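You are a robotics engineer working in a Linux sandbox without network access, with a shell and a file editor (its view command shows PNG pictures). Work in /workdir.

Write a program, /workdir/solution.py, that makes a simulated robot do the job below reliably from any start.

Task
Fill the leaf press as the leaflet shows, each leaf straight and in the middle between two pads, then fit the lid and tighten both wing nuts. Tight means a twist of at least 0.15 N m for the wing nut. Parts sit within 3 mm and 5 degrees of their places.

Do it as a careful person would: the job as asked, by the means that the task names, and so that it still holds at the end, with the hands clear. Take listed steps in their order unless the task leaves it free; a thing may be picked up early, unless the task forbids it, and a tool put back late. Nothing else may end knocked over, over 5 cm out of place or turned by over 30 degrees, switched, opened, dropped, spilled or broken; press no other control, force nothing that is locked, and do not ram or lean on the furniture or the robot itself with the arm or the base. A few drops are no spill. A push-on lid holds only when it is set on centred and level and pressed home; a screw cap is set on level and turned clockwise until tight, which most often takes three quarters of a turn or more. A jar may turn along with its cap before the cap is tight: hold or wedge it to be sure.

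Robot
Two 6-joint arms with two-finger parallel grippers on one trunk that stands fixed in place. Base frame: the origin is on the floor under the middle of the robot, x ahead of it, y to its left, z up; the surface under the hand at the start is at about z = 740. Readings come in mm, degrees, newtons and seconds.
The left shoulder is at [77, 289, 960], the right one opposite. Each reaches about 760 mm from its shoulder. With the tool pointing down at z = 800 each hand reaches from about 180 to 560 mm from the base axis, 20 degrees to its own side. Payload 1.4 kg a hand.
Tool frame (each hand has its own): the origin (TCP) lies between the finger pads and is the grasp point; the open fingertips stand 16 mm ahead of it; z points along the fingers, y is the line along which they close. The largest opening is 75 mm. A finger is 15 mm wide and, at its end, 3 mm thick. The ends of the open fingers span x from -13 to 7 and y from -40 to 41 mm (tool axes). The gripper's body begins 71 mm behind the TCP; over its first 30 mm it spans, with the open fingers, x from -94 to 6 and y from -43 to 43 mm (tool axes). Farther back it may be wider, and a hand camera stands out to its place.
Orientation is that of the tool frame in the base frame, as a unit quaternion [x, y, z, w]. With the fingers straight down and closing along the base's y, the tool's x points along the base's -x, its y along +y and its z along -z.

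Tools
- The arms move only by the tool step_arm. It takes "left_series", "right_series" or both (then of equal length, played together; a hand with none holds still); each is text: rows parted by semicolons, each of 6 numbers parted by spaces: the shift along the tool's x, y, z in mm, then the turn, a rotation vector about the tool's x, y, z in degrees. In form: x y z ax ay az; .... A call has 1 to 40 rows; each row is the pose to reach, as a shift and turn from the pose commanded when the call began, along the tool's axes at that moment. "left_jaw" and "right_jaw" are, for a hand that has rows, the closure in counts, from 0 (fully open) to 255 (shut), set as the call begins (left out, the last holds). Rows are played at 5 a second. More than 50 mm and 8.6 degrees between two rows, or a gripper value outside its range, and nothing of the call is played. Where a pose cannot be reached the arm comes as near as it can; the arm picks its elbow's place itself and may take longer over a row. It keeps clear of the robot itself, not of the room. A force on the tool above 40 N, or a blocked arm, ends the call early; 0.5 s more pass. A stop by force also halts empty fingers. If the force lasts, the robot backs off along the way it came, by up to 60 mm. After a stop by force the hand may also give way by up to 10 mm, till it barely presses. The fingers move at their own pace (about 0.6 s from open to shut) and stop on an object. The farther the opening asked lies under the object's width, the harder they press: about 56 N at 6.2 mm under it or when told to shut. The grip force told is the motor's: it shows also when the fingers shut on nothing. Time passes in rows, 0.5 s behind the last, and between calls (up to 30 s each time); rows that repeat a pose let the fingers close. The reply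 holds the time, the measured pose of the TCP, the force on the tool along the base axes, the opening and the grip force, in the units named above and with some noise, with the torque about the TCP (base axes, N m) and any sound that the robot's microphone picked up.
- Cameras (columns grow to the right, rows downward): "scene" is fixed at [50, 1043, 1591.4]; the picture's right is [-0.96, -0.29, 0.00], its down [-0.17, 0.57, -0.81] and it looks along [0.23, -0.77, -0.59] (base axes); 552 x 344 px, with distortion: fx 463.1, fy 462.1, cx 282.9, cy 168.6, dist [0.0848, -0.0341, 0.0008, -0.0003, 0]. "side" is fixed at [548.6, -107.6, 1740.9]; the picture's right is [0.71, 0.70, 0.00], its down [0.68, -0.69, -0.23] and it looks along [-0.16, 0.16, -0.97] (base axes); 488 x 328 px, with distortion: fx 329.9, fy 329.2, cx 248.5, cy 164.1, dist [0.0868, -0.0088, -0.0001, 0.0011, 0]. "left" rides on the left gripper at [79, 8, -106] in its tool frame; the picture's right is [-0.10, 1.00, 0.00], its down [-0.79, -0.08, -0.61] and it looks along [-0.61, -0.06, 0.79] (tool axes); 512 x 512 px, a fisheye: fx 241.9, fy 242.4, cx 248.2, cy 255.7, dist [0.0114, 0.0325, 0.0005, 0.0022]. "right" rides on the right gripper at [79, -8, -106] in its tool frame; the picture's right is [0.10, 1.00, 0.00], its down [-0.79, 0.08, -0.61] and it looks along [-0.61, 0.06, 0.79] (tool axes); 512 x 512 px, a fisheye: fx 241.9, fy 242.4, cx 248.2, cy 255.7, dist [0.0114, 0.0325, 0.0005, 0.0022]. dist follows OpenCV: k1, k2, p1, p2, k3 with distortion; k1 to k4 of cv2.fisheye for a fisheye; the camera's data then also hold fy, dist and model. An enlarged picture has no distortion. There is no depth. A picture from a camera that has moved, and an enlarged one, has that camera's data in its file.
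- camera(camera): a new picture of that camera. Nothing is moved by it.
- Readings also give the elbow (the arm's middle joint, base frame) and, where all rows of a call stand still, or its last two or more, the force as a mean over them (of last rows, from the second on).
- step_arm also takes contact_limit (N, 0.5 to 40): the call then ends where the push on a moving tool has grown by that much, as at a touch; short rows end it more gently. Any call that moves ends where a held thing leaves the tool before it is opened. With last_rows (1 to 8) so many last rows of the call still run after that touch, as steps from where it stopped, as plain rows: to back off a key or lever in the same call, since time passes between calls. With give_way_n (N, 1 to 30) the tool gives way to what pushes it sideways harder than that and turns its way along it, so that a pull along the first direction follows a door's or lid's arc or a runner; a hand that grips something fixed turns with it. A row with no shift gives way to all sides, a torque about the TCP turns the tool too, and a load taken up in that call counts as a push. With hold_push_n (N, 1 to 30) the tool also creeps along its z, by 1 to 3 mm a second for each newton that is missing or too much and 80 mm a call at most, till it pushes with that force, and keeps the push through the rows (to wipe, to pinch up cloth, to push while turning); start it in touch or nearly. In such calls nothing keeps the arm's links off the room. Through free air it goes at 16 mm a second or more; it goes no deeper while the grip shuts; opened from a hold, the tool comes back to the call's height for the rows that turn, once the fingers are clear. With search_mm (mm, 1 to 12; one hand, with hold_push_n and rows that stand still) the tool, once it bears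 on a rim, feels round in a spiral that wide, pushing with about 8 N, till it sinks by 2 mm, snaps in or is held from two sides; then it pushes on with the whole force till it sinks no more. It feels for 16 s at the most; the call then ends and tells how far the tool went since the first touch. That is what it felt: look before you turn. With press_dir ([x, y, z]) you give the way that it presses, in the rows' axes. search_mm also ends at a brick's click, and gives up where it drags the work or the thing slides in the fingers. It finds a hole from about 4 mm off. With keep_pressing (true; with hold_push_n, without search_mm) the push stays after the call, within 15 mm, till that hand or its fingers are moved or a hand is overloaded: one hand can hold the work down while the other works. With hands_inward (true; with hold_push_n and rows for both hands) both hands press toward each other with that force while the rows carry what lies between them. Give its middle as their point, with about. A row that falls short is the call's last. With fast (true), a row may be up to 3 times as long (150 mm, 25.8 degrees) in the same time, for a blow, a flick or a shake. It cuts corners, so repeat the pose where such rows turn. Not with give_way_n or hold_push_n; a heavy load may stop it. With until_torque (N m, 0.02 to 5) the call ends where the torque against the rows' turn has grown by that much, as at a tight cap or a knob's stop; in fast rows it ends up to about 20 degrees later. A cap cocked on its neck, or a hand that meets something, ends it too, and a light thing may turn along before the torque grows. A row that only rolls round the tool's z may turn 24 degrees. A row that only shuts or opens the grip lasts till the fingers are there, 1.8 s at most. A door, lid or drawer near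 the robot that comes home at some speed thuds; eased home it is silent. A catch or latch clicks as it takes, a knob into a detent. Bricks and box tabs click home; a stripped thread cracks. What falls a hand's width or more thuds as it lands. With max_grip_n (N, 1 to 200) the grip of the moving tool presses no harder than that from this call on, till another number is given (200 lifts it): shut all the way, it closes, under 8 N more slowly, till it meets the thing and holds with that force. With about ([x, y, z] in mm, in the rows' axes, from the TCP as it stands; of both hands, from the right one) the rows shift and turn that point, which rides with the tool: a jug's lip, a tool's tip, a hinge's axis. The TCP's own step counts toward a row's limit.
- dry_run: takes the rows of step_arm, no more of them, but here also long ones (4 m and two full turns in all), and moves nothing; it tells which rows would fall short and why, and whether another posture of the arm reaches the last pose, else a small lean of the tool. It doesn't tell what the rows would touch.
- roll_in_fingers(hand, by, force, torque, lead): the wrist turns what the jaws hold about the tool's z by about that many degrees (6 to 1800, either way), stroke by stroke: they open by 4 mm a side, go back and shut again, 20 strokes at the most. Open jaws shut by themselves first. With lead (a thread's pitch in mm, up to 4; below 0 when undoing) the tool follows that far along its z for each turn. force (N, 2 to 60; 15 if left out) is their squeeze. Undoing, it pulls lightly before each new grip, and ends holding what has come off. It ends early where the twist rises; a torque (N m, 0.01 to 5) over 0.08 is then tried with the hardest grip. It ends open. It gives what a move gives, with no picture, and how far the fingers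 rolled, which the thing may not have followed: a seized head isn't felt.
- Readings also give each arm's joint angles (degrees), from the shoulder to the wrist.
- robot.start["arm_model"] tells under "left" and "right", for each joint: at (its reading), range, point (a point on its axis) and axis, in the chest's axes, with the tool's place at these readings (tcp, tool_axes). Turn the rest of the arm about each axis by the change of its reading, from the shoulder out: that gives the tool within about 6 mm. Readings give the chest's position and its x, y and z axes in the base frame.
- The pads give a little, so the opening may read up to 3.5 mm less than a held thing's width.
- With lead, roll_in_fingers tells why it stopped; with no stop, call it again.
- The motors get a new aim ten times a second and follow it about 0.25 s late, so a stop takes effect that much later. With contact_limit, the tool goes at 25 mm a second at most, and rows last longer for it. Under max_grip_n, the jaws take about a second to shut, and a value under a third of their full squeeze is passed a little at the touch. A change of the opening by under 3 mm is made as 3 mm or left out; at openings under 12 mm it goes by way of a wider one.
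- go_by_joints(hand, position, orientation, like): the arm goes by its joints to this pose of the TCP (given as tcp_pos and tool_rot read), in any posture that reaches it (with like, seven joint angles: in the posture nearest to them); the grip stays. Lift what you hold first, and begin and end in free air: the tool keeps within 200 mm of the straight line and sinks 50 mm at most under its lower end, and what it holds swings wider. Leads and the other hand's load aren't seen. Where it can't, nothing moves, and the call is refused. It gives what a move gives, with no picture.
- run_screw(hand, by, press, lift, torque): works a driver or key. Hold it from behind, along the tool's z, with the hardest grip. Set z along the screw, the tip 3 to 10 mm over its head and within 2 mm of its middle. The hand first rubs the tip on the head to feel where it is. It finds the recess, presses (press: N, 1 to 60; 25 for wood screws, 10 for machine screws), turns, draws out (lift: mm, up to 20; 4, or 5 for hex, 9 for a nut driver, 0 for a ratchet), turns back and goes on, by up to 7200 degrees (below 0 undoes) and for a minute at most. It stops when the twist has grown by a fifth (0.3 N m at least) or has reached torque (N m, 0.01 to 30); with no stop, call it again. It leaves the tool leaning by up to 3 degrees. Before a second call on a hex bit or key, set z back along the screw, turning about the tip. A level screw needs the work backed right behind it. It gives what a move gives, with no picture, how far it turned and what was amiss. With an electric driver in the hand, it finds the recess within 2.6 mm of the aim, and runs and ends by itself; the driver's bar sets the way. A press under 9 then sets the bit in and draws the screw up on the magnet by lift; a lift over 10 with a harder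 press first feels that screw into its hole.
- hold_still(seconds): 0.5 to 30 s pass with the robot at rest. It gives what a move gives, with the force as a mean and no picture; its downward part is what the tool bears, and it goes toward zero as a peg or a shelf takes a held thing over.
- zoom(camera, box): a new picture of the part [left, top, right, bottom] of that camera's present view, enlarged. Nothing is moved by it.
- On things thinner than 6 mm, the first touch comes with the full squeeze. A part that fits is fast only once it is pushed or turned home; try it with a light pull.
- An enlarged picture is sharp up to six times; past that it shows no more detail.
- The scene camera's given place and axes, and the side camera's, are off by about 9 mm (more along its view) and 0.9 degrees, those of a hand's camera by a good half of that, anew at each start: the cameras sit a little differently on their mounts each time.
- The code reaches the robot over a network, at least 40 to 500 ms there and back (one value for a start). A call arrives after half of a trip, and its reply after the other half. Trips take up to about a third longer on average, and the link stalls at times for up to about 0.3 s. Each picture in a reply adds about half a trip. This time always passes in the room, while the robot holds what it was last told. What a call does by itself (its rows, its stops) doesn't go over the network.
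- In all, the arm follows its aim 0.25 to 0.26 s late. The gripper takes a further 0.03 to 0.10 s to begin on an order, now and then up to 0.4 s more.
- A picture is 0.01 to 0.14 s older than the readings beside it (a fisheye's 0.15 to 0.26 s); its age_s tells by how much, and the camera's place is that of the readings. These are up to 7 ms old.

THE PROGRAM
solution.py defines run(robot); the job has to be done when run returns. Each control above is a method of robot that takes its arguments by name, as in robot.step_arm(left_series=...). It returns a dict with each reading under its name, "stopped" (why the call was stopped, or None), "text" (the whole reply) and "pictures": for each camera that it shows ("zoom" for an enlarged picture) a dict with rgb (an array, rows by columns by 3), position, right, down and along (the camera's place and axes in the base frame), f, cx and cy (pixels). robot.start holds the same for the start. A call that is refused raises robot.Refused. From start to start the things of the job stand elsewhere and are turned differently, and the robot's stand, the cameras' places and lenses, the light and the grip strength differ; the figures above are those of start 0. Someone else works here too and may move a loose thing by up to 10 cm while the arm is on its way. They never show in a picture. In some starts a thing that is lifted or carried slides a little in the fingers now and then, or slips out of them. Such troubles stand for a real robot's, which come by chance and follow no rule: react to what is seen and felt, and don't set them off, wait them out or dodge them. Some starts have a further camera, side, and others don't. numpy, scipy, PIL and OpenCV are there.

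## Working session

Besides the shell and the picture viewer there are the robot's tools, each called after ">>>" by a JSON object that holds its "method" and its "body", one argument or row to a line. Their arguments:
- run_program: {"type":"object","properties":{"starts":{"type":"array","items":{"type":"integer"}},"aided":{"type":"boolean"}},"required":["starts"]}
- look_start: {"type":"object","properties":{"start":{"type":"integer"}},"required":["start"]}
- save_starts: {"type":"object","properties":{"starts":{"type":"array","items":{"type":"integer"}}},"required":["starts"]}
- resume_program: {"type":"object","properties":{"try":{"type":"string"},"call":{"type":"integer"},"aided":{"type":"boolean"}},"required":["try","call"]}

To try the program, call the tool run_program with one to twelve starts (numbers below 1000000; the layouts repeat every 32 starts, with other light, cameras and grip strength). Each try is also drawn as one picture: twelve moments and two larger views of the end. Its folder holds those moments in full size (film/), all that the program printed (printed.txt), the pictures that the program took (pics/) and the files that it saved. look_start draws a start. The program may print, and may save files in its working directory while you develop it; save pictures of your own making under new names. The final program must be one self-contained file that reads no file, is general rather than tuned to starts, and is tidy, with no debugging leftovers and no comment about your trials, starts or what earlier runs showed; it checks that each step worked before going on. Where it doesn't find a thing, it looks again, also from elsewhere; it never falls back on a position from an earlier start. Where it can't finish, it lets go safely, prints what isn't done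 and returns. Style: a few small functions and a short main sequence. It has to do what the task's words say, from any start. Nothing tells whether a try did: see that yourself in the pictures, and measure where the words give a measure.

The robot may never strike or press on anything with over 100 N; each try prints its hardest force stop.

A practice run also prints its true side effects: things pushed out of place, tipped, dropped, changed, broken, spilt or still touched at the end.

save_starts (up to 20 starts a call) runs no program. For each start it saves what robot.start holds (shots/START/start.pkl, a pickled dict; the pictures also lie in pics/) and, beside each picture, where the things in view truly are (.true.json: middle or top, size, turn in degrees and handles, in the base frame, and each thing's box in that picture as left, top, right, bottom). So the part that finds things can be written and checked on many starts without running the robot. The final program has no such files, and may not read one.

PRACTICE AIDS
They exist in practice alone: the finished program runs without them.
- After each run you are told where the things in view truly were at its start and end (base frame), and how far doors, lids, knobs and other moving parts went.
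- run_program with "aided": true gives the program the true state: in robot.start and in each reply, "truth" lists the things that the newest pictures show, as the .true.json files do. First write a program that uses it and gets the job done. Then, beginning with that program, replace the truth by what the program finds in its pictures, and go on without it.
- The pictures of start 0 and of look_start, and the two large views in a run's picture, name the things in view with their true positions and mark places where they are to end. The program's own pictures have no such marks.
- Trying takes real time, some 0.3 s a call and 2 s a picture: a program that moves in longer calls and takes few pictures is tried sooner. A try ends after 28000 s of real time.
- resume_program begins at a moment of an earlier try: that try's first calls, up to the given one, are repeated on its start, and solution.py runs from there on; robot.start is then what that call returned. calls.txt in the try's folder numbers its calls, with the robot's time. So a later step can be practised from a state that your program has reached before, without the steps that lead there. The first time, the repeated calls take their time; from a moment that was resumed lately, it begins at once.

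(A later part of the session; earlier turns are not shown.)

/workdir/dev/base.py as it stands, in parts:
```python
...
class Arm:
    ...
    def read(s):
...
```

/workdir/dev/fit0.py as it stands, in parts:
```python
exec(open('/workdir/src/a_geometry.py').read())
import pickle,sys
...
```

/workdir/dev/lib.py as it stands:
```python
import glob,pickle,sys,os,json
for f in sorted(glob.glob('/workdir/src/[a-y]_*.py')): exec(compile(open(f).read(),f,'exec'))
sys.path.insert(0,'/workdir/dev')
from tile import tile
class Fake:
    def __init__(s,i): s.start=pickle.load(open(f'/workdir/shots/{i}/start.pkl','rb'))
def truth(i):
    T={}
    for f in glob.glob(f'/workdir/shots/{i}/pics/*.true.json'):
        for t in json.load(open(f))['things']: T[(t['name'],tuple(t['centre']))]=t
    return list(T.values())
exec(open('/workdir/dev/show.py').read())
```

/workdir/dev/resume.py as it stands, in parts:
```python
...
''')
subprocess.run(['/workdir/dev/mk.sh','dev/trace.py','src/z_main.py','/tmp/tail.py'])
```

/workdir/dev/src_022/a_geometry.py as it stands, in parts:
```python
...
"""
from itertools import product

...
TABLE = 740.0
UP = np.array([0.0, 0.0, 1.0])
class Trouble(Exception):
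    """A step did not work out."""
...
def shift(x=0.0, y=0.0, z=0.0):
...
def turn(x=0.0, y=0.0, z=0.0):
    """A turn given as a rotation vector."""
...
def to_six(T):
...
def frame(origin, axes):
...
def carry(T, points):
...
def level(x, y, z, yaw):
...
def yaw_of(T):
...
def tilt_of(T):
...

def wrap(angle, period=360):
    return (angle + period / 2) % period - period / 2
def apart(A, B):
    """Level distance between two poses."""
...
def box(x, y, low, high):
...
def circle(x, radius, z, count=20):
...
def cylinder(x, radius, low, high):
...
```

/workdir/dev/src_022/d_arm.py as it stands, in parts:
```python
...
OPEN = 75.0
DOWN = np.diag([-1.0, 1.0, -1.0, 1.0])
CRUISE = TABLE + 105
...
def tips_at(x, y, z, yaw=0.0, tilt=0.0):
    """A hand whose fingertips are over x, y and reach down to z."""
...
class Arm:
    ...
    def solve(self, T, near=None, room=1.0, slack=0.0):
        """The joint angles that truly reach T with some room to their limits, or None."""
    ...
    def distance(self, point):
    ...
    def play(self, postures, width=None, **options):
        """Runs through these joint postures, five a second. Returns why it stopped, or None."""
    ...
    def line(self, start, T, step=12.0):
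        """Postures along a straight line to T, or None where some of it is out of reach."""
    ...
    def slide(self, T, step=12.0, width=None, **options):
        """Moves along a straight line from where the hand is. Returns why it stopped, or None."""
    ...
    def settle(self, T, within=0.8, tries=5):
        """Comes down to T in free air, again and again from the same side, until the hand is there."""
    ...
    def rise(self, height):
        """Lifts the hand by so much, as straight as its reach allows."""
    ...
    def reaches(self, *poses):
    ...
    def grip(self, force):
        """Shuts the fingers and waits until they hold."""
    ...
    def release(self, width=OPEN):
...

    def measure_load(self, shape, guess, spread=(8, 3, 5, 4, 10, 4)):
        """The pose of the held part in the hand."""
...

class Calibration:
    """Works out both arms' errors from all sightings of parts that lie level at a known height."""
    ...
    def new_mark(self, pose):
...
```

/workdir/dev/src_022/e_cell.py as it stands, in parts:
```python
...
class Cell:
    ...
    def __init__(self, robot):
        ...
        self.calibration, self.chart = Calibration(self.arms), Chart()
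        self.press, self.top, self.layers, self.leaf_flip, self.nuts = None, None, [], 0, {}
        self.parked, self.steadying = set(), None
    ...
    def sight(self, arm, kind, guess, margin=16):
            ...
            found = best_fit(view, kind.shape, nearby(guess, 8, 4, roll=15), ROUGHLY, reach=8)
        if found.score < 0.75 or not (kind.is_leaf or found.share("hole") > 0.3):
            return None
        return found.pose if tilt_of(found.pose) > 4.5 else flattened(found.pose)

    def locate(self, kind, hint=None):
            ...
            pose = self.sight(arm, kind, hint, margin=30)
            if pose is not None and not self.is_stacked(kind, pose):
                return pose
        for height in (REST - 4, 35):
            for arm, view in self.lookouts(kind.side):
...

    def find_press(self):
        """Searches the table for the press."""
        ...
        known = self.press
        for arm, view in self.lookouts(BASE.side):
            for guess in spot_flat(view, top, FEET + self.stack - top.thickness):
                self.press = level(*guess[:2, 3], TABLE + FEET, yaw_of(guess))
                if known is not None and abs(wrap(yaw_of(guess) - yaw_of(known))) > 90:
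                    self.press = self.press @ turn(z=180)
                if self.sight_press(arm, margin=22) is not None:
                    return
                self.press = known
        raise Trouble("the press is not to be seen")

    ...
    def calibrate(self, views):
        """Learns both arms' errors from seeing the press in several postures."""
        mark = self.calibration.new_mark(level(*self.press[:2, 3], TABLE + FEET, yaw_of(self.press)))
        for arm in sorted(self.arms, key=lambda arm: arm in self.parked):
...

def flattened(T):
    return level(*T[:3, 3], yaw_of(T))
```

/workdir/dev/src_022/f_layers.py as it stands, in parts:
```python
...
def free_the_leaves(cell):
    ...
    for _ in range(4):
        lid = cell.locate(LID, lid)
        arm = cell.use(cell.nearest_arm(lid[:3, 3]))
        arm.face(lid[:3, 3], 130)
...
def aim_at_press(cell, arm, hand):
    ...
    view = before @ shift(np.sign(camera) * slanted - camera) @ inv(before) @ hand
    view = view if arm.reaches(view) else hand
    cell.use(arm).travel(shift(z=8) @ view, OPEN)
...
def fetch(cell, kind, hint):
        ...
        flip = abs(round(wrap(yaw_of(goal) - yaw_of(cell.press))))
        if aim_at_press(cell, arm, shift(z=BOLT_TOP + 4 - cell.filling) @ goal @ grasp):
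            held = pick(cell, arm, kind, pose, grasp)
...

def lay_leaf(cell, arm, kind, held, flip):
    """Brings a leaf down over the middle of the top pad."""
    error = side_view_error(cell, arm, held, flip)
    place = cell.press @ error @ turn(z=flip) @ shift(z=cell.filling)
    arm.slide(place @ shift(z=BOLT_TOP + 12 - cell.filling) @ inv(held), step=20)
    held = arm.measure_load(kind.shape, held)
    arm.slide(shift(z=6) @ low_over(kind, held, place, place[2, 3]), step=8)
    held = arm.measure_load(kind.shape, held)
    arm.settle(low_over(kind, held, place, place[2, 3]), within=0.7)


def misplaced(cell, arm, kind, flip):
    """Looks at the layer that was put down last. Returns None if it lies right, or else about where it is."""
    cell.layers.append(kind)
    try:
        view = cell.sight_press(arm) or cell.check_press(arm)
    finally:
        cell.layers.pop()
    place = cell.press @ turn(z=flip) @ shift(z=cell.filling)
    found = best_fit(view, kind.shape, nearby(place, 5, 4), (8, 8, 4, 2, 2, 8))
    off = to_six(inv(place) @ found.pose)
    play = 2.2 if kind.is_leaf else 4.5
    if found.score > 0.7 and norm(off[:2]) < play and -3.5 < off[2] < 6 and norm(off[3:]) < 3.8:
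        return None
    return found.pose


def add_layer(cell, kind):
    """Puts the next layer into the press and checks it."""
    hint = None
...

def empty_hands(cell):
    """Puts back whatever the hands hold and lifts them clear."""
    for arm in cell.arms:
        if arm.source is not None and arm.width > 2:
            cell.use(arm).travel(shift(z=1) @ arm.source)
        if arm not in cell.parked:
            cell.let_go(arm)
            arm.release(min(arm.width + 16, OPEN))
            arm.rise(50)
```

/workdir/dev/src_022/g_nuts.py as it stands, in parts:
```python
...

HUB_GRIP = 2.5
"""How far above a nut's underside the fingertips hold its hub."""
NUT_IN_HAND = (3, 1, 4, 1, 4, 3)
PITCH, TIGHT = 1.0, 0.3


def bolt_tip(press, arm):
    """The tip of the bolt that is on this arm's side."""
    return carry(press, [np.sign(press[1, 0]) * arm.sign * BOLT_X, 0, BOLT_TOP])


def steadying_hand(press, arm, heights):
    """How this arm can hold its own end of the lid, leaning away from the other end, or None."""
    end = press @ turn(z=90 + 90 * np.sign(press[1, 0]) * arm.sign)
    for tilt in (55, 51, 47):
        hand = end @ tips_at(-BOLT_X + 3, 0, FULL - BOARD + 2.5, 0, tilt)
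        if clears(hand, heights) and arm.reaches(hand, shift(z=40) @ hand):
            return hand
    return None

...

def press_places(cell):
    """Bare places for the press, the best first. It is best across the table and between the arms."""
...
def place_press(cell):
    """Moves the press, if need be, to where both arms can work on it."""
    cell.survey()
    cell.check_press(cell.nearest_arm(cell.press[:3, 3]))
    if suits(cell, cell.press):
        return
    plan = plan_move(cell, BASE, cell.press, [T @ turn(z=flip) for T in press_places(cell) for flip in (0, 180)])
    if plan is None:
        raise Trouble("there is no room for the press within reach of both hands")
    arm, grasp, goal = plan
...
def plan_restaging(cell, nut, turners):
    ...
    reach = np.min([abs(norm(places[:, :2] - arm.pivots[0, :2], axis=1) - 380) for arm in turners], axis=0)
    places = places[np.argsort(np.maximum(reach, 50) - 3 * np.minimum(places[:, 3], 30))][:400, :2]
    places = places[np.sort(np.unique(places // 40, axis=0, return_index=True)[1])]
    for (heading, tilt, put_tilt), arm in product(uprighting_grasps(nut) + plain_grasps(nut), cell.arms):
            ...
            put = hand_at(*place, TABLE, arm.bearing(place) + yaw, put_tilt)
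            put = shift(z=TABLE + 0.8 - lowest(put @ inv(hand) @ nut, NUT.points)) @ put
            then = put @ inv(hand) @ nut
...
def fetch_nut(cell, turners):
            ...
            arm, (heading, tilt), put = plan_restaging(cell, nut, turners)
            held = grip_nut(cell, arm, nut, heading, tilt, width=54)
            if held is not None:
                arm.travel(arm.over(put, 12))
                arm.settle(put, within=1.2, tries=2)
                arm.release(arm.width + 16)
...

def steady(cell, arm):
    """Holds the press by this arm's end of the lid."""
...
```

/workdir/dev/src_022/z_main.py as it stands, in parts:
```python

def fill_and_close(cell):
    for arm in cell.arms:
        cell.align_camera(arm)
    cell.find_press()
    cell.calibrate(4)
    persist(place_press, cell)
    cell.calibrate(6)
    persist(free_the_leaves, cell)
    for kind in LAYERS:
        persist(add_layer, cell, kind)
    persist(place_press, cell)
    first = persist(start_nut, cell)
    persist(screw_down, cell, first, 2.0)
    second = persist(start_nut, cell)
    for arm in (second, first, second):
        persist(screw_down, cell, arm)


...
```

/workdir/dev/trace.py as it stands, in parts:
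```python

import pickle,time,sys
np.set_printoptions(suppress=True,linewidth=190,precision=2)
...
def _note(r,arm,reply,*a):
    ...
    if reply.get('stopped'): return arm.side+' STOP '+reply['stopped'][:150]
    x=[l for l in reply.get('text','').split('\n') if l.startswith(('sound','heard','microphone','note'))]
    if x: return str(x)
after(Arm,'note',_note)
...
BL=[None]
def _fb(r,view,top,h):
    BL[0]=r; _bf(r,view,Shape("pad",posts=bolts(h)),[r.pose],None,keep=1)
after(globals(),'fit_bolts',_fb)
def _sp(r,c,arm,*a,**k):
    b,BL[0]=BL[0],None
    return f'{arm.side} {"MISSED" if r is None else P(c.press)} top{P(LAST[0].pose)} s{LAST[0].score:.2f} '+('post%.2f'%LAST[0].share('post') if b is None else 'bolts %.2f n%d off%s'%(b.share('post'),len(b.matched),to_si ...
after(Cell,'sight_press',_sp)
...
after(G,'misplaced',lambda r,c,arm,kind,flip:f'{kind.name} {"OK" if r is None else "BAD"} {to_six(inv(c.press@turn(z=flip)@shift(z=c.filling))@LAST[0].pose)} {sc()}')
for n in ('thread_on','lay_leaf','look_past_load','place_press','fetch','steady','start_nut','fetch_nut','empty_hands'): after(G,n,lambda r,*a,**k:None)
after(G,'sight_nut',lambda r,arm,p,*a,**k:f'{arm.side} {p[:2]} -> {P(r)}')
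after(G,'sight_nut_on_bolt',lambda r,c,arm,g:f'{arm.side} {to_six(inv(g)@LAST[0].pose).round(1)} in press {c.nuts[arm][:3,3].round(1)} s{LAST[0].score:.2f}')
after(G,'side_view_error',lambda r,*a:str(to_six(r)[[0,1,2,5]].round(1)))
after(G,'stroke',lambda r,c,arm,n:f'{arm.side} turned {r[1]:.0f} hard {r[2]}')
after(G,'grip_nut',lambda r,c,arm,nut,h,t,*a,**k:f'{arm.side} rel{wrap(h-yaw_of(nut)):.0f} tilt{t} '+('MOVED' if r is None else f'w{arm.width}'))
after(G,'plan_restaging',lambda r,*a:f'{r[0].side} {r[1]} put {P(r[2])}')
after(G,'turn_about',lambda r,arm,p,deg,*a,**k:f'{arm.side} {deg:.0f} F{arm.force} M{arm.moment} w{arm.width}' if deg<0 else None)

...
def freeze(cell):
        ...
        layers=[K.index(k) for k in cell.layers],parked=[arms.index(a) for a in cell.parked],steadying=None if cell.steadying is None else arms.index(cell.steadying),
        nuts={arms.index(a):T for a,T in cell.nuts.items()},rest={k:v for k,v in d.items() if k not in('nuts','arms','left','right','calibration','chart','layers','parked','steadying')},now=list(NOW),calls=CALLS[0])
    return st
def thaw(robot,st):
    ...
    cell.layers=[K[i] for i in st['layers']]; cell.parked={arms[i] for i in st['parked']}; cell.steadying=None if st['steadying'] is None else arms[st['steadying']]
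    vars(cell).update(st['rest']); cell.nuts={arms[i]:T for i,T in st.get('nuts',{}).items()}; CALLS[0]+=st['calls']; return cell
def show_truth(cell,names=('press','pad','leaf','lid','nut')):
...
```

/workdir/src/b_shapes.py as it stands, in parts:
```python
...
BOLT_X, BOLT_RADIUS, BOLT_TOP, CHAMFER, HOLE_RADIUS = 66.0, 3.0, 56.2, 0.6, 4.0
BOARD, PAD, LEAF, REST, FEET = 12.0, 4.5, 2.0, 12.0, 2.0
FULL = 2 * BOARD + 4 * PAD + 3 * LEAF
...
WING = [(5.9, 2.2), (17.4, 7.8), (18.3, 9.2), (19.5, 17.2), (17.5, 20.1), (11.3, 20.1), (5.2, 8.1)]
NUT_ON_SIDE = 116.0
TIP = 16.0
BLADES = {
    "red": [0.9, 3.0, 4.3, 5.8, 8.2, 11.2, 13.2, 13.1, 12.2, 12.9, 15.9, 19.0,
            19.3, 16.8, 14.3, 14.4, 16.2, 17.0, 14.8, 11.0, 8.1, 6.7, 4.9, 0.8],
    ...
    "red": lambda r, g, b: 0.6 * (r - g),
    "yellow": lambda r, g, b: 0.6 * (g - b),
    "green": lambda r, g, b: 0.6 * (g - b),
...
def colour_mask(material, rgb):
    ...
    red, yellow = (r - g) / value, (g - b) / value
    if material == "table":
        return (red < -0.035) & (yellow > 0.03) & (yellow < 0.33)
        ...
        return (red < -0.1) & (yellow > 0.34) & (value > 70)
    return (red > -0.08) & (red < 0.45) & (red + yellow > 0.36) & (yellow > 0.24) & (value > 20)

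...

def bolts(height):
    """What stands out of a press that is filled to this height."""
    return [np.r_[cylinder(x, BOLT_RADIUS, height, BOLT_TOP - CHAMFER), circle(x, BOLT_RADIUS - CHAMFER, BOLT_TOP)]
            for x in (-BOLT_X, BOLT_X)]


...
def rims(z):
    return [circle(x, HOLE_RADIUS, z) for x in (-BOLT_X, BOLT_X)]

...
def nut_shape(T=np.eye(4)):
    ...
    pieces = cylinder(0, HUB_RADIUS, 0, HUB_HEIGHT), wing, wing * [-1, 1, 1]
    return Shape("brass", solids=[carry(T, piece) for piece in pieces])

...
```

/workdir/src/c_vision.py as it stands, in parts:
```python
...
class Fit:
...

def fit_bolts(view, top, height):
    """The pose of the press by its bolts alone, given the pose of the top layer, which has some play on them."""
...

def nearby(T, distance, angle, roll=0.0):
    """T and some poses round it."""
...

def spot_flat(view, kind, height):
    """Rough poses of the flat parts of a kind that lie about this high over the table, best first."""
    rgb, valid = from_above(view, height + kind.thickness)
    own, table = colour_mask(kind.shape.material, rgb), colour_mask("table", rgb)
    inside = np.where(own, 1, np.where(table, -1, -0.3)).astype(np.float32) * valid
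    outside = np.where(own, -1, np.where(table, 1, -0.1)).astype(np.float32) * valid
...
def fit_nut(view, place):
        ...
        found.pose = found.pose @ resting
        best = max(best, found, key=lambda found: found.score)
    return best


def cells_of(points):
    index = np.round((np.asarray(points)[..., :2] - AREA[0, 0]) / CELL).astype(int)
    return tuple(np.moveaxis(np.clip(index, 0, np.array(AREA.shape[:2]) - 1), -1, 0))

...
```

```bash
cd /workdir && cat > dev/t_col.py <<'E'
exec(open('/workdir/dev/lib.py').read())
np.set_printoptions(suppress=True,precision=2,linewidth=190)
rows={}
for d in sorted(glob.glob('shots/*'),key=lambda s:int(s.split('/')[1])):
    i=int(d.split('/')[1]); R=Fake(i)
    for side in('left','right'):
        pic=R.start['pictures'][side]
        v=View(pic,frame(pic['position'],[pic[k] for k in('right','down','along')]))
        for t in json.load(open(glob.glob(f'{d}/pics/*{side}.true.json')[0]))['things']:
            name=t['name']; key=name.split()[0] if name.endswith('leaf') else {'press lid':'wood','blotting pad':'pad'}.get(name)
            if not key: continue
            l,tp,r,b=t['box']
            if r-l<14 or b-tp<10 or l<5 or r>506 or tp<5: continue
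            x,y=(l+r)//2,(tp+b)//2
            c=np.median(v.rgb[y-2:y+3,x-2:x+3].reshape(-1,3),axis=0)
            if c.max()<100 and np.ptp(c)<25: continue
            rows.setdefault(key,[]).append((i,side[0],c,bool(colour_mask(key,c[None,None])[0,0])))
for k,r in rows.items():
    bad=[x for x in r if not x[3]]
    print(k,len(r),'bad',len(bad),[(x[0],x[1],x[2].round().astype(int).tolist()) for x in bad][:14])
    C=np.array([x[2] for x in r if x[3]]); V=C.max(1); print('  value',np.percentile(V,[0,5,50,95,100]),'red',np.percentile((C[:,0]-C[:,1])/V,[0,5,50,95,100]),'yellow',np.percentile((C[:,1]-C[:,2])/V,[0,5,50,95,100]))
E
python3 dev/t_col.py; python3 - <<'E'
import cv2,glob,os,numpy as np
pics=[p for p in sorted(glob.glob('/workdir/runs/022_start11/pics/*.png'),key=lambda p:int(os.path.basename(p).split('_')[0])) if int(os.path.basename(p).split('_')[0])>0]
for n,pts in ((67,[(222,186),(200,232),(292,75)]),(68,[(308,72),(280,138)]),(71,[(368,198),(358,247),(392,80)]),(70,[(65,168),(110,200)])):
    im=cv2.imread(pics[n-1])[...,::-1]; print(n,[np.median(im[y-2:y+3,x-2:x+3].reshape(-1,3),axis=0) for x,y in pts])
E
```

```text
67 [array([254., 254., 204.]), array([253., 238., 189.]), array([143., 212.,  85.])]
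68 [array([255., 255., 180.]), array([243., 204., 151.])]
71 [array([254., 255., 188.]), array([244., 205., 151.]), array([143., 198.,  96.])]
70 [array([255., 255., 158.]), array([254., 209., 137.])]Traceback (most recent call last):
  File "/workdir/dev/t_col.py", line 12, in <module>
    l,tp,r,b=t['box']
             ~^^^^^^^
KeyError: 'box'
```

```bash
cd /workdir && sed -i "s/if not key: continue/if not key or 'box' not in t: continue/" dev/t_col.py && python3 dev/t_col.py
```

```text
pad 346 bad 27 [(0, 'r', [253, 238, 220]), (8, 'l', [93, 80, 67]), (8, 'l', [100, 90, 74]), (12, 'l', [124, 120, 118]), (14, 'l', [227, 248, 255]), (14, 'l', [224, 245, 255]), (14, 'l', [222, 242, 247]), (14, 'l', [181, 199, 206]), (15, 'r', [214, 198, 182]), (16, 'l', [103, 103, 99]), (17, 'r', [249, 234, 215]), (17, 'r', [231, 218, 198]), (24, 'l', [135, 133, 127]), (24, 'r', [243, 228, 211])]
  value [142.5  208.35 253.99 254.95 255.  ] red [-0.05 -0.02  0.    0.04  0.06] yellow [-0.05 -0.02  0.    0.07  0.1 ]
red 93 bad 0 []
  value [162.3  190.07 229.07 251.43 252.47] red [0.38 0.45 0.56 0.65 0.71] yellow [-0.    0.04  0.08  0.1   0.12]
yellow 101 bad 14 [(3, 'l', [168, 136, 83]), (10, 'l', [254, 254, 175]), (10, 'r', [235, 230, 160]), (11, 'l', [254, 254, 144]), (11, 'r', [255, 254, 213]), (33, 'l', [254, 253, 166]), (33, 'r', [246, 243, 176]), (35, 'l', [118, 81, 26]), (40, 'r', [249, 223, 140]), (42, 'l', [254, 242, 157]), (42, 'r', [254, 251, 179]), (45, 'l', [254, 230, 139]), (51, 'l', [233, 240, 194]), (51, 'r', [239, 232, 181])]
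  value [181.99 202.21 239.39 254.55 254.83] red [0.03 0.07 0.14 0.21 0.23] yellow [0.36 0.39 0.49 0.61 0.67]
green 86 bad 1 [(51, 'l', [208, 245, 165])]
  value [148.   176.43 215.49 240.83 250.62] red [-0.35 -0.31 -0.24 -0.16 -0.11] yellow [0.4  0.44 0.55 0.61 0.66]
wood 98 bad 3 [(8, 'l', [254, 254, 237]), (42, 'r', [254, 254, 253]), (51, 'l', [231, 233, 206])]
  value [142.63 160.21 217.28 253.99 254.66] red [0.01 0.07 0.15 0.23 0.26] yellow [0.09 0.12 0.19 0.25 0.28]
```

```bash
cd /workdir && cat > dev/ed.py <<'E'
def sub(f,a,b,n=1):
    f='/workdir/src/'+f; s=open(f).read(); assert s.count(a)>=1,(f,a); assert n==0 or s.count(a)==1,('ambiguous',f,a); open(f,'w').write(s.replace(a,b))
def cut(f,start,end,new):
    """replace from the line start up to (not including) end"""
    f='/workdir/src/'+f; s=open(f).read(); i=s.index(start); j=len(s) if end is None else s.index(end,i+1); open(f,'w').write(s[:i]+new+s[j:])
A,B,C,D,E,F,G,Z='a_geometry.py','b_shapes.py','c_vision.py','d_arm.py','e_cell.py','f_layers.py','g_nuts.py','z_main.py'
E
python3 - <<'X'
exec(open('/workdir/dev/ed.py').read())
sub(B,'''    "yellow": lambda r, g, b: 0.6 * (g - b),''','''    "yellow": lambda r, g, b: 0.6 * (g - b) + 0.15 * r,''')
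cut(B,'    if material == "table":','    return (red > -0.08)','''    table = (red < -0.035) & (yellow > 0.03) & (yellow < 0.33)
    if material == "table":
        return table
    if material == "wood":
        return (red > 0.005) & (red < 0.33) & (yellow > 0.075) & (yellow < 0.4) & (value > 105)
    if material == "pad":
        return (abs(red) < 0.1) & (abs(yellow) < 0.11) & (red + yellow < 0.17) & (value > 110) & ~table
    if material == "red":
        return (red > 0.33) & (yellow < 0.36 * red) & (value > 90)
    if material == "yellow":
        bleached = (value > 210) & (red > -0.06) & (yellow > 0.14 + 1.3 * np.maximum(red, 0))
        return bleached | (red > 0) & (red < 0.33) & (yellow > 0.36) & (value > 120)
    if material == "green":
        return (red < -0.1) & (yellow > np.where(value > 215, 0.25, 0.34)) & (value > 70)
''')
sub(B,'''def bolts(height):
    """What stands out of a press that is filled to this height."""
    return [np.r_[cylinder(x, BOLT_RADIUS, height, BOLT_TOP - CHAMFER), circle(x, BOLT_RADIUS - CHAMFER, BOLT_TOP)]
            for x in (-BOLT_X, BOLT_X)]
''','''def bolts(height, ends=ENDS):
    """What stands out of a press that is filled to this height."""
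    return [np.r_[cylinder(x, BOLT_RADIUS, height, BOLT_TOP - CHAMFER), circle(x, BOLT_RADIUS - CHAMFER, BOLT_TOP)]
            for x in ends]
''')
sub(B,'BOARD, PAD, LEAF, REST','ENDS = (-BOLT_X, BOLT_X)\nBOARD, PAD, LEAF, REST')
sub(B,'circle(x, HOLE_RADIUS, z) for x in (-BOLT_X, BOLT_X)','circle(x, HOLE_RADIUS, z) for x in ENDS')
sub(B,'''    return Shape("brass", solids=[carry(T, piece) for piece in pieces])''','''    return Shape("brass", solids=[carry(T, NUT_LOOKS * piece) for piece in pieces])''')
sub(B,'NUT_ON_SIDE = 116.0\n','NUT_ON_SIDE = 116.0\nNUT_LOOKS = 0.98\n"""Shiny brass loses its very edge in a picture, so a nut looks this much smaller."""\n')

cut(C,'def fit_bolts','def nearby','''def fit_bolts(view, top, height, ends):
    """The pose of the press by its bare bolts, given the pose of the top layer, which has some play on them."""
    view.blind |= view.cover([carry(top, circle(x, HOLE_RADIUS + 0.8, height)) for x in ends])
    shape, guess = Shape("pad", posts=bolts(height, ends)), flattened(top, height * UP, TABLE + FEET + height)
    fits = [fit(view, shape, guess @ shift(x, y), (2, 2, 1.2, 0.2, 0.2, 0.7), reach=2.5)
            for x, y in ((0, 0), (-2, 0), (2, 0), (0, -2), (0, 2))]
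    return max(fits, key=lambda found: found.share("tip") + found.score - 0.03 * apart(found.pose, guess))


def leaf_colour(view, shape, T):
    """The colour of the leaf that is seen at this pose."""
    r, g, _ = np.median(view.rgb[view.cover([carry(T, 0.7 * shape.points)]) > view.blind], axis=0)
    return "red" if r > 1.45 * g else "green" if r < 0.92 * g else "yellow"


''')
sub(C,'''def spot_flat(view, kind, height):
    """Rough poses of the flat parts of a kind that lie about this high over the table, best first."""
    rgb, valid = from_above(view, height + kind.thickness)
    own, table = colour_mask(kind.shape.material, rgb), colour_mask("table", rgb)
''','''def spot_flat(view, kind, height, bleached=False):
    """Rough poses of the flat parts of a kind that lie about this high over the table, best first."""
    rgb, valid = from_above(view, height + kind.thickness)
    own = colour_mask(kind.shape.material, rgb) | (bleached & colour_mask("pad", rgb))
    table = colour_mask("table", rgb)
''')
sub(C,'''        best = max(best, found, key=lambda found: found.score)
    return best


def cells_of''','''        best = max(best, found, key=lambda found: found.score)
        if best.score > 0.95:
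            break
    return best


def cells_of''')
sub(A,'''def wrap(angle''','''def flattened(T, pivot=np.zeros(3), height=None):
    """The level pose that leaves a point of the part where T has it, or puts it at the given height."""
    x, y, z = carry(T, pivot)
    return level(x, y, z if height is None else height, yaw_of(T)) @ shift(*-pivot)


def wrap(angle''')
cut(E,'\n\ndef flattened(T)',None,'')

# ---- arm
cut(D,'    def measure_load','class Calibration','''    def measure_load(self, shape, guess, spread=(8, 3, 5, 4, 10, 4), view=None):
        """The pose of the held part in the hand, from a new picture unless one is given."""
        T = self.pose @ guess
        view = view or self.look_closely(carry(T, shape.points), margin=14)
        view = View(view.lens, self.pose @ self.mount, self.blockers()[:3])
        guesses = [T @ shift(x) @ turn(y=pitch) for pitch in (0, -8, 8) for x in (0, -7, 7)]
        fits = best_fit(view, shape, [T], spread, reach=1.2), best_fit(view, shape, guesses, spread, reach=5)
        found = max(fits, key=lambda found: found.score + 0.4 * found.share("hole"))
        if found.score < 0.7:
            raise Trouble(f"the {self.side} hand does not hold the part as it should")
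        held = inv(self.pose) @ found.pose
        self.holding = [carry(held, shape.points)]
        return held


''')

# ---- cell
sub(E,"self.press, self.top, self.layers, self.leaf_flip, self.nuts = None, None, [], 0, {}","self.press, self.lid, self.layers, self.leaf_flip, self.nuts = None, None, [], 0, []")
sub(E,'''        if found.score < 0.75 or not (kind.is_leaf or found.share("hole") > 0.3):
            return None
        return found.pose if tilt_of(found.pose) > 4.5 else flattened(found.pose)
''','''        if found.score < 0.75 or self.is_other(kind, found.pose):
            return None
        if leaf_colour(view, kind.shape, found.pose) != kind.shape.material if kind.is_leaf else found.share("hole") < 0.3:
            return None
        return found.pose if tilt_of(found.pose) > 4.5 else flattened(found.pose)
''')
cut(E,'            if pose is not None and not self.is_stacked(kind, pose):\n                return pose\n        for height','    def find_press','''            if pose is not None:
                return pose
        for height, bleached in ((REST - 4, False), (35, False), (REST - 4, True)):
            for arm, view in self.lookouts(kind.side):
                for guess in sorted(spot_flat(view, kind, height, bleached), key=lambda T: T[0, 3]):
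                    if height > REST or kind.is_leaf or apart(guess, self.press) > 30:
                        pose = self.sight(arm, kind, guess)
                        if pose is not None:
                            return pose
        raise Trouble(f"no loose {kind.name} is to be seen")

    def is_other(self, kind, pose):
        """Whether what looks like a loose pad or lid at this pose is in fact the press, or the lid instead of a pad."""
        off = to_six(inv(self.press) @ pose)
        stacked = norm(off[:2]) < 15 and off[2] < self.stack - 1 and tilt_of(pose) < 5
        return not kind.is_leaf and (stacked or kind is BLOTTER and self.lid is not None and apart(pose, self.lid) < 25)

    # ------------------------------------------------------------ the press

    def fit_stack(self, arm, margin=14):
        """A close picture of where the press is thought to be, and the fit of its outline."""
        shape = top_shape(self.stack)
        blockers = self.steadying.blockers() if self.steadying not in (None, arm) else []
        view = arm.look_closely(carry(self.press, np.vstack([shape.points, *bolts(BOARD)])), margin, blockers)
        found = best_fit(view, shape, nearby(self.press, 9, 4), (15, 15, 8, 3, 3, 8), reach=8, enough=0.88)
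        if self.layers and (abs(found.pose[2, 3] - TABLE - FEET) > 12 or tilt_of(found.pose) > 6):
            found = Fit(self.press)
        return view, found

    def sight_press(self, arm, mark=None, margin=14):
        """Measures the press where it is thought to be. Returns the picture, or None if it is not there."""
        view, found = self.fit_stack(arm, margin)
        if found.score < 0.7:
            return None
        top, bare = found.pose, [x for x in ENDS if x not in self.nuts]
        if self.layers:
            found = fit_bolts(view, top, self.stack, bare) if bare else Fit(top)
        if max(found.share("post"), found.share("tip")) < 0.5 or self.layers and found.share("tip") < 0.5:
            if self.layers != LAYERS:
                return None
            self.press = flattened(top, FULL * UP, TABLE + FEET + FULL)
            return view
        if mark is None:
            mark = self.calibration.new_mark(flattened(found.pose, height=TABLE + FEET))
        self.press = self.calibration.add(arm, mark, found)
        view.camera = arm.pose @ arm.mount
        return view

''')
sub(E,'''        for arm, view in self.lookouts(BASE.side):
            for guess in spot_flat(view, top, FEET + self.stack - top.thickness):
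                self.press = level(*guess[:2, 3], TABLE + FEET, yaw_of(guess))
                if known is not None and abs(wrap(yaw_of(guess) - yaw_of(known))) > 90:
                    self.press = self.press @ turn(z=180)
                if self.sight_press(arm, margin=22) is not None:
                    return
                self.press = known
''','''        for bleached in (False, True):
            for arm, view in self.lookouts(BASE.side):
                for guess in spot_flat(view, top, FEET + self.stack - top.thickness, bleached):
                    self.press = flattened(guess, height=TABLE + FEET)
                    if known is not None and abs(wrap(yaw_of(guess) - yaw_of(known))) > 90:
                        self.press = self.press @ turn(z=180)
                    if self.sight_press(arm, margin=22) is not None:
                        return
                    self.press = known
''')
sub(E,"mark = self.calibration.new_mark(level(*self.press[:2, 3], TABLE + FEET, yaw_of(self.press)))","mark = self.calibration.new_mark(flattened(self.press, height=TABLE + FEET))")

# ---- layers
sub(F,'''        lid = cell.locate(LID, lid)
''','''        lid = cell.lid = cell.locate(LID, lid)
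''')
sub(F,"view = view if arm.reaches(view) else hand","view = view if arm.reaches(view, shift(z=8) @ view) else hand")
sub(F,"        if aim_at_press(cell, arm, shift(z=BOLT_TOP + 4 - cell.filling) @ goal @ grasp):","        if kind.is_leaf or aim_at_press(cell, arm, shift(z=BOLT_TOP + 4 - cell.filling) @ goal @ grasp):")
cut(F,'def lay_leaf','def misplaced','''def lay_leaf(cell, arm, kind, held, flip):
    """Brings a leaf down over the middle of the top pad, which shows all round it."""
    def place():
        return cell.press @ turn(z=flip) @ shift(z=cell.filling)

    def low():
        return low_over(kind, held, place(), place()[2, 3])

    for _ in range(3):
        cell.use(arm).travel(place() @ shift(z=BOLT_TOP + 12 - cell.filling) @ inv(held), height=CRUISE + 5)
        view = cell.sight_press(arm)
        if view is not None:
            break
        look_past_load(cell, arm, held, flip)
    held = arm.measure_load(kind.shape, held, view=view)
    arm.slide(shift(z=6) @ low(), step=8)
    for attempt in range(5):
        view = cell.sight_press(arm)
        if view is None:
            break
        held = arm.measure_load(kind.shape, held, view=view)
        off = to_six(inv(place()) @ arm.pose @ held)
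        if attempt and norm(off[:2]) < 0.5 + 0.3 * attempt and abs(off[5]) < 1.5:
            return
        arm.settle(low(), within=0.7, tries=2)
    raise Trouble(f"the {kind.name} cannot be brought over the middle of the press")


''')
sub(F,"play = 2.2 if kind.is_leaf else 4.5","play = 1.9 if kind.is_leaf else 4.5")
cut(F,'def empty_hands',None,'''def empty_hands(cell):
    """Puts back whatever the hands hold and lifts them clear."""
    for arm in cell.arms:
        for _ in range(3):
            if arm.source is not None and arm.width > 2:
                with suppress(Trouble):
                    cell.use(arm).travel(shift(z=1) @ arm.source)
                    break
        if arm not in cell.parked:
            with suppress(Trouble):
                cell.let_go(arm)
                arm.release(min(arm.width + 16, OPEN))
                arm.rise(50)
''')
sub(A,"from itertools import product","from contextlib import suppress\nfrom itertools import product")

# ---- nuts
cut(G,'HUB_GRIP = 2.5','def steadying_hand','''HUB_GRIP = 2.5
"""How far above a nut's underside the fingertips hold its hub."""
NUT_IN_HAND = (3, 1, 4, 1, 4, 3)
AROUND_WINGS = 54.0
PITCH, TIGHT = 1.0, 0.2


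def own_end(press, arm):
    """Where along the press the bolt on this arm's side stands."""
    return np.sign(press[1, 0]) * arm.sign * BOLT_X


def can_turn(arm, press, end):
    """Whether this arm can give a nut on that bolt more than half a turn."""
    tip = carry(press, [end, 0, BOLT_TOP])
    return arm.reaches(*[tips_at(*tip + 24 * UP, arm.bearing(tip) + yaw) for yaw in (100, 45, 0, -45, -90)])


''')
cut(G,'    for arm in cell.arms:\n        tip = bolt_tip','def press_places','''    if abs(press[1, 0]) < 0.6 or not (full or all(arm.distance(press[:3, 3]) < 490 for arm in cell.arms)):
        return False
    return all(can_turn(arm, press, own_end(press, arm)) and steadying_hand(press, arm, heights) is not None
               for arm in cell.arms)


''')
sub(G,'''    cell.survey()
    cell.check_press(cell.nearest_arm(cell.press[:3, 3]))
    if suits(cell, cell.press):
        return
''','''    if suits(cell, cell.press):
        return
    cell.survey()
    cell.check_press(cell.nearest_arm(cell.press[:3, 3]))
''')
sub(G,'''    places = places[np.argsort(np.maximum(reach, 50) - 3 * np.minimum(places[:, 3], 30))][:400, :2]
''','''    cost = np.maximum(reach, 50) + 0.15 * norm(places[:, :2] - nut[:2, 3], axis=1) - 3 * np.minimum(places[:, 3], 30)
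    places = places[np.argsort(cost)][:400, :2]
''')
sub(G,"put = shift(z=TABLE + 0.8 - lowest(put @ inv(hand) @ nut, NUT.points)) @ put","put = shift(z=TABLE - 1.5 - lowest(put @ inv(hand) @ nut, NUT.points)) @ put")
sub(G,"held = grip_nut(cell, arm, nut, heading, tilt, width=54)","held = grip_nut(cell, arm, nut, heading, tilt, AROUND_WINGS)")
sub(G,"arm.settle(put, within=1.2, tries=2)","arm.settle(put, tries=1)")
cut(G,'def steady(cell, arm)',None,'''def turn_about(arm, point, degrees, sink=0.0, step=7.0, **options):
    """Turns the hand about the upright line through a point. Returns why it stopped, or None."""
    start, q, postures = arm.pose, arm.q, []
    for share in np.linspace(0, 1, int(abs(degrees) / step) + 2)[1:]:
        q = arm.solve(shift(*point) @ level(0, 0, -sink * share, degrees * share) @ shift(*-point) @ start, q, 0.3)
        if q is None:
            raise Trouble(f"the {arm.side} hand cannot turn the nut")
        postures.append(q)
    arm.aim = arm.q
    return arm.play(postures + postures[-1:], **options)


def sight_upright_nut(arm, place):
    """The pose of a nut that should be on its bolt near this place."""
    found = fit_nut(arm.look_closely(place + box(20, 20, 0, 20), margin=16), place)
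    if found.score < 0.7 or tilt_of(found.pose) > 7 or norm(found.pose[:2, 3] - place[:2]) > 20:
        raise Trouble("a wing nut is not on its bolt")
    return flattened(found.pose, 6 * UP)


def check_nut(cell, arm, end):
    """Measures the press and the nut on one of its bolts. Returns the nut's pose."""
    if cell.sight_press(arm) is None:
        cell.check_press(arm)
    place = carry(cell.press, [end, 0, FULL + 2])
    nut = sight_upright_nut(arm, place)
    if norm(nut[:2, 3] - place[:2]) > 7:
        raise Trouble("a wing nut stands beside its bolt")
    return nut


def start_nut(cell, arm, held, end):
    """Sets the nut in the hand on a bolt, gives it a first half turn and lets go."""
    def hand(height):
        tip = carry(cell.press, [end, 0, BOLT_TOP + height])
        return level(*tip, arm.bearing(tip) + 92 + yaw_of(DOWN @ held)) @ inv(held)

    for attempt in range(4):
        before = cell.press
        cell.use(arm).travel(hand(24) @ shift(-20), height=CRUISE + 20)
        arm.settle(hand(16) @ shift(-20), tries=1)
        if cell.sight_press(arm) is None:
            cell.find_press()
        elif apart(cell.press, before) < 10:
            break
        if attempt == 3 or not can_turn(arm, cell.press, end):
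            raise Trouble("the press has been moved")
    held = arm.measure_load(NUT, held, spread=NUT_IN_HAND)
    arm.slide(hand(10))
    arm.settle(hand(3), within=0.6)
    arm.slide(hand(-4), step=1.5)
    turn_about(arm, hand(0)[:3, 3], -184, sink=1.5)
    arm.release(AROUND_WINGS)
    arm.rise(32)


def spin(arm, nut, turns):
    """Runs a nut down its bolt by leading one wing round and round with the shut fingertips."""
    lookout = arm.pose
    axis = level(*nut[:3, 3], yaw_of(lookout @ DOWN))
    angles = np.radians(yaw_of(nut) - yaw_of(axis) + 90 - np.arange(0, 360 * turns + 90, 26))
    hands = [axis @ tips_at(16 * np.cos(a), 14 * np.sin(a), 12 - PITCH * (angles[0] - a) / (2 * np.pi)) for a in angles]
    arm.slide(shift(z=16) @ hands[0], step=3, width=0)
    postures = arm.line(arm.q, hands[0], step=4) or [None]
    for hand in hands[1:]:
        postures.append(arm.solve(hand, postures[-1], room=0.3))
    if any(q is None for q in postures):
        raise Trouble(f"the {arm.side} hand cannot spin the nut")
    arm.play(postures)
    arm.rise(25)
    arm.slide(lookout, step=8, width=AROUND_WINGS)


def add_nut(cell, drop):
    """Fetches a nut, starts it on a bare bolt and runs it down by so much. Returns the end that it is on."""
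    place_press(cell)
    ways = [(arm, end) for end in ENDS for arm in cell.arms if end not in cell.nuts and can_turn(arm, cell.press, end)]
    arm, held = fetch_nut(cell, [arm for arm, _ in ways])
    end = max((end for turner, end in ways if turner is arm), key=lambda end: end * own_end(cell.press, arm))
    start_nut(cell, arm, held, end)
    cell.nuts.append(end)
    try:
        nut = check_nut(cell, arm, end)
        goal = nut[2, 3] - drop
        for _ in range(3):
            if nut[2, 3] > goal + 1.2:
                spin(arm, nut, min(nut[2, 3] - goal, drop) / PITCH)
                nut = check_nut(cell, arm, end)
    except Trouble:
        cell.nuts.remove(end)
        raise
    return end


def steady(cell, arm):
    """Holds the press by this arm's end of the lid."""
    for _ in range(3):
        hand = steadying_hand(cell.press, arm, cell.chart.heights())
        if hand is None:
            break
        grasp = inv(cell.press) @ hand
        cell.use(arm).travel(shift(z=40) @ hand, OPEN, height=CRUISE + 35)
        found = cell.fit_stack(arm)[1]
        if found.score < 0.5 or apart(found.pose, cell.press) > 20:
            cell.check_press(arm)
            continue
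        arm.settle(flattened(found.pose, grasp[:3, 3]) @ grasp, within=1.0, tries=2)
        arm.grip(35)
        if abs(arm.width - 55) < 4:
            cell.steadying = arm
            cell.parked.discard(cell.other(arm))
            return
        arm.release()
        arm.rise(40)
    raise Trouble("the press cannot be held")


def stroke_start(arm, nut):
    """The hand that takes a nut on its bolt with as much clockwise travel as it can, and that travel."""
    bearing = arm.bearing(nut[:3, 3])
    start = min(wrap(yaw_of(nut) - bearing - 28, 180) + 28, 104)
    return tips_at(*nut[:3, 3] + (HUB_GRIP + 0.8) * UP, bearing + start), start + 94


def stroke(arm, nut):
    """Grips the nut's hub and turns it by up to half a turn. Returns about where it then is, or None if it is tight."""
    bearing = arm.bearing(nut[:3, 3])
    swing = wrap(yaw_of(stroke_start(arm, nut)[0] @ DOWN) - bearing) - wrap(yaw_of(arm.pose @ DOWN) - bearing)
    turn_about(arm, nut[:3, 3], swing, step=14, fast=True)
    nut = sight_upright_nut(arm, nut[:3, 3])
    hand, travel = stroke_start(arm, nut)
    arm.settle(hand, within=1.5, tries=2)
    arm.grip(45)
    if abs(arm.width - 2 * HUB_RADIUS) > 4:
        raise Trouble("the fingers are not on the wing nut's hub")
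    held, stops = inv(arm.pose) @ nut, 0
    while travel > 15 and stops < 2:
        before = yaw_of(arm.pose)
        stopped = turn_about(arm, nut[:3, 3], -travel, PITCH * travel / 360, step=5.5, until_torque=TIGHT)
        turned = (before - yaw_of(arm.pose) + 30) % 360 - 30
        if stopped and "torque" not in stopped:
            raise Trouble(f"the {arm.side} hand was stopped as it turned a nut: {stopped}")
        travel, stops = travel - turned if stopped else 0, (stops if turned < 20 else 0) + bool(stopped)
    nut = flattened(arm.pose @ held)
    arm.release(AROUND_WINGS)
    return None if stops == 2 else nut


def tighten(cell, end):
    """Turns the nut at one end until it is tight, while the other hand holds the press."""
    place_press(cell)
    arm = next(arm for arm in cell.arms if own_end(cell.press, arm) == end)
    steady(cell, cell.other(arm))
    place = carry(cell.press, [end, 0, FULL])
    arm.travel(tips_at(*place + 32 * UP, arm.bearing(place)), AROUND_WINGS, height=CRUISE + 20)
    nut = sight_upright_nut(arm, place)
    for _ in range(26):
        nut = stroke(arm, nut)
        if nut is None:
            return arm.rise(40)
    raise Trouble("a wing nut does not get tight")
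''')
cut(Z,'def fill_and_close','def run','''def fill_and_close(cell):
    for arm in cell.arms:
        cell.align_camera(arm)
    cell.find_press()
    cell.calibrate(4)
    cell.survey()
    persist(place_press, cell)
    cell.calibrate(6)
    persist(free_the_leaves, cell)
    for kind in LAYERS:
        persist(add_layer, cell, kind)
    ends = [persist(add_nut, cell, drop) for drop in (8.0, 7.0)]
    for end in reversed(ends):
        persist(tighten, cell, end)


''')
X
python3 - <<'E'
import re
s=open('/workdir/dev/trace.py').read()
s=s.replace("def _fb(r,view,top,h):\n    BL[0]=r; _bf(r,view,Shape(\"pad\",posts=bolts(h)),[r.pose],None,keep=1)","def _fb(r,view,top,h,ends):\n    BL[0]=r; _bf(r,view,Shape(\"pad\",posts=bolts(h,ends)),[r.pose],None,keep=1)")
s=s.replace("'bolts %.2f n%d off%s'%(b.share('post'),len(b.matched)","'bolts %.2f tip%.2f off%s'%(b.score,b.share('tip')")
s=s.replace("after(G,'sight_nut_on_bolt',lambda r,c,arm,g:f'{arm.side} {to_six(inv(g)@LAST[0].pose).round(1)} in press {c.nuts[arm][:3,3].round(1)} s{LAST[0].score:.2f}')",
"after(G,'sight_upright_nut',lambda r,arm,p:f'{arm.side} {P(r)} off {(r[:3,3]-p).round(1)} s{LAST[0].score:.2f}')\nafter(G,'check_nut',lambda r,c,arm,e:f'in press {carry(inv(c.press),r[:3,3]).round(1)}')\nafter(G,'spin',lambda r,arm,n,t:f'{arm.side} {t:.1f} turns')\nafter(Cell,'fit_stack',lambda r,c,arm,*a:f'{arm.side} {P(LAST[0].pose)} s{LAST[0].score:.2f}' if abs(arm.pose[2,2])<.7 else None)")
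s=s.replace("after(G,'stroke',lambda r,c,arm,n:f'{arm.side} turned {r[1]:.0f} hard {r[2]}')","after(G,'stroke',lambda r,arm,n:f'{arm.side} {\"TIGHT\" if r is None else P(r)}')\nafter(G,'lay_leaf',lambda r,c,arm,kind,held,flip:f'before release {to_six(inv(c.press@turn(z=flip)@shift(z=c.filling))@LAST[0].pose).round(1)}')")
s=s.replace("('thread_on','lay_leaf','look_past_load'","('thread_on','add_nut','tighten','look_past_load'")
s=s.replace("f'{arm.side} {deg:.0f} F{arm.force} M{arm.moment} w{arm.width}' if deg<0","f'{arm.side} {deg:.0f} yaw{yaw_of(arm.pose@DOWN):.0f} F{arm.force} M{arm.moment} w{arm.width}' if deg<0")
s=s.replace("nuts={arms.index(a):T for a,T in cell.nuts.items()},rest={k:v for k,v in d.items() if k not in('nuts',","rest={k:v for k,v in d.items() if k not in(")
s=s.replace(" cell.nuts={arms[i]:T for i,T in st.get('nuts',{}).items()};","")
s=s.replace("    x=[l for l in reply.get('text','').split('\\n') if l.startswith(('sound','heard','microphone','note'))]","    x=[l[:200] for l in reply.get('text','').split('\\n') if re.search('sound|heard|microphone|note|thud|click|crack',l)]").replace("import pickle,time,sys","import pickle,time,sys,re")
open('/workdir/dev/trace.py','w').write(s)
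E
cat > dev/m_nuts.py <<'E'

def run(robot):
    cell = Cell(robot)
    for arm in cell.arms:
        cell.align_camera(arm)
    cell.find_press()
    cell.calibrate(4)
    cell.survey()
    persist(place_press, cell)
    cell.calibrate(3)
    try:
        ends = [persist(add_nut, cell, drop, tries=2) for drop in (8.0, 7.0)]
        arm = cell.nearest_arm(carry(cell.press,[ends[1],0,0])); place = carry(cell.press, [ends[1], 0, FULL])
        cell.use(arm).travel(tips_at(*place + 32 * UP, arm.bearing(place)), AROUND_WINGS, height=CRUISE + 20)
        nut = sight_upright_nut(arm, place)
        for _ in range(2):
            nut = stroke(arm, nut)
        print(arm.reply['text'])
        arm.rise(40)
    except Trouble as t:
        print('Not done', t)
E
dev/mk.sh dev/trace.py dev/m_nuts.py; python3 -m pyflakes solution.py 2>/dev/null | head; python3 - <<'E'
exec(open('/workdir/dev/lib.py').read())
c=Cell(Fake(1))
for arm in c.arms:
  for p in ((300,150),(300,20),(380,-60),(420,200),(280,-150),(450,100)):
    tip=np.r_[p,790.]
    ok=[y for y in range(-130,131,2) if arm.solve(tips_at(*tip,arm.bearing(tip)+y),room=0.3) is not None]
    print(arm.side,p,round(arm.distance(tip)),ok[:1],ok[-1:],len(ok))
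E
python3 dev/t_col.py | grep bad | cut -c1-330
```

```text
left (300, 150) 283 [-124] [124] 125
left (300, 20) 369 [-122] [122] 123
left (380, -60) 482 [-120] [120] 121
left (420, 200) 374 [-122] [122] 123
left (280, -150) 501 [-120] [120] 70
left (450, 100) 438 [-122] [122] 123
right (300, 150) 510 [-120] [120] 56
right (300, 20) 400 [-122] [122] 123
right (380, -60) 400 [-122] [122] 123
right (420, 200) 616 [] [] 0
right (280, -150) 266 [-124] [124] 125
right (450, 100) 559 [] [] 0
pad 346 bad 4 [(8, 'l', [93, 80, 67]), (8, 'l', [100, 90, 74]), (16, 'l', [103, 103, 99]), (33, 'l', [253, 223, 200])]
red 93 bad 0 []
yellow 101 bad 2 [(3, 'l', [168, 136, 83]), (35, 'l', [118, 81, 26])]
green 86 bad 0 []
wood 98 bad 3 [(8, 'l', [254, 254, 237]), (42, 'r', [254, 254, 253]), (51, 'l', [231, 233, 206])]
```

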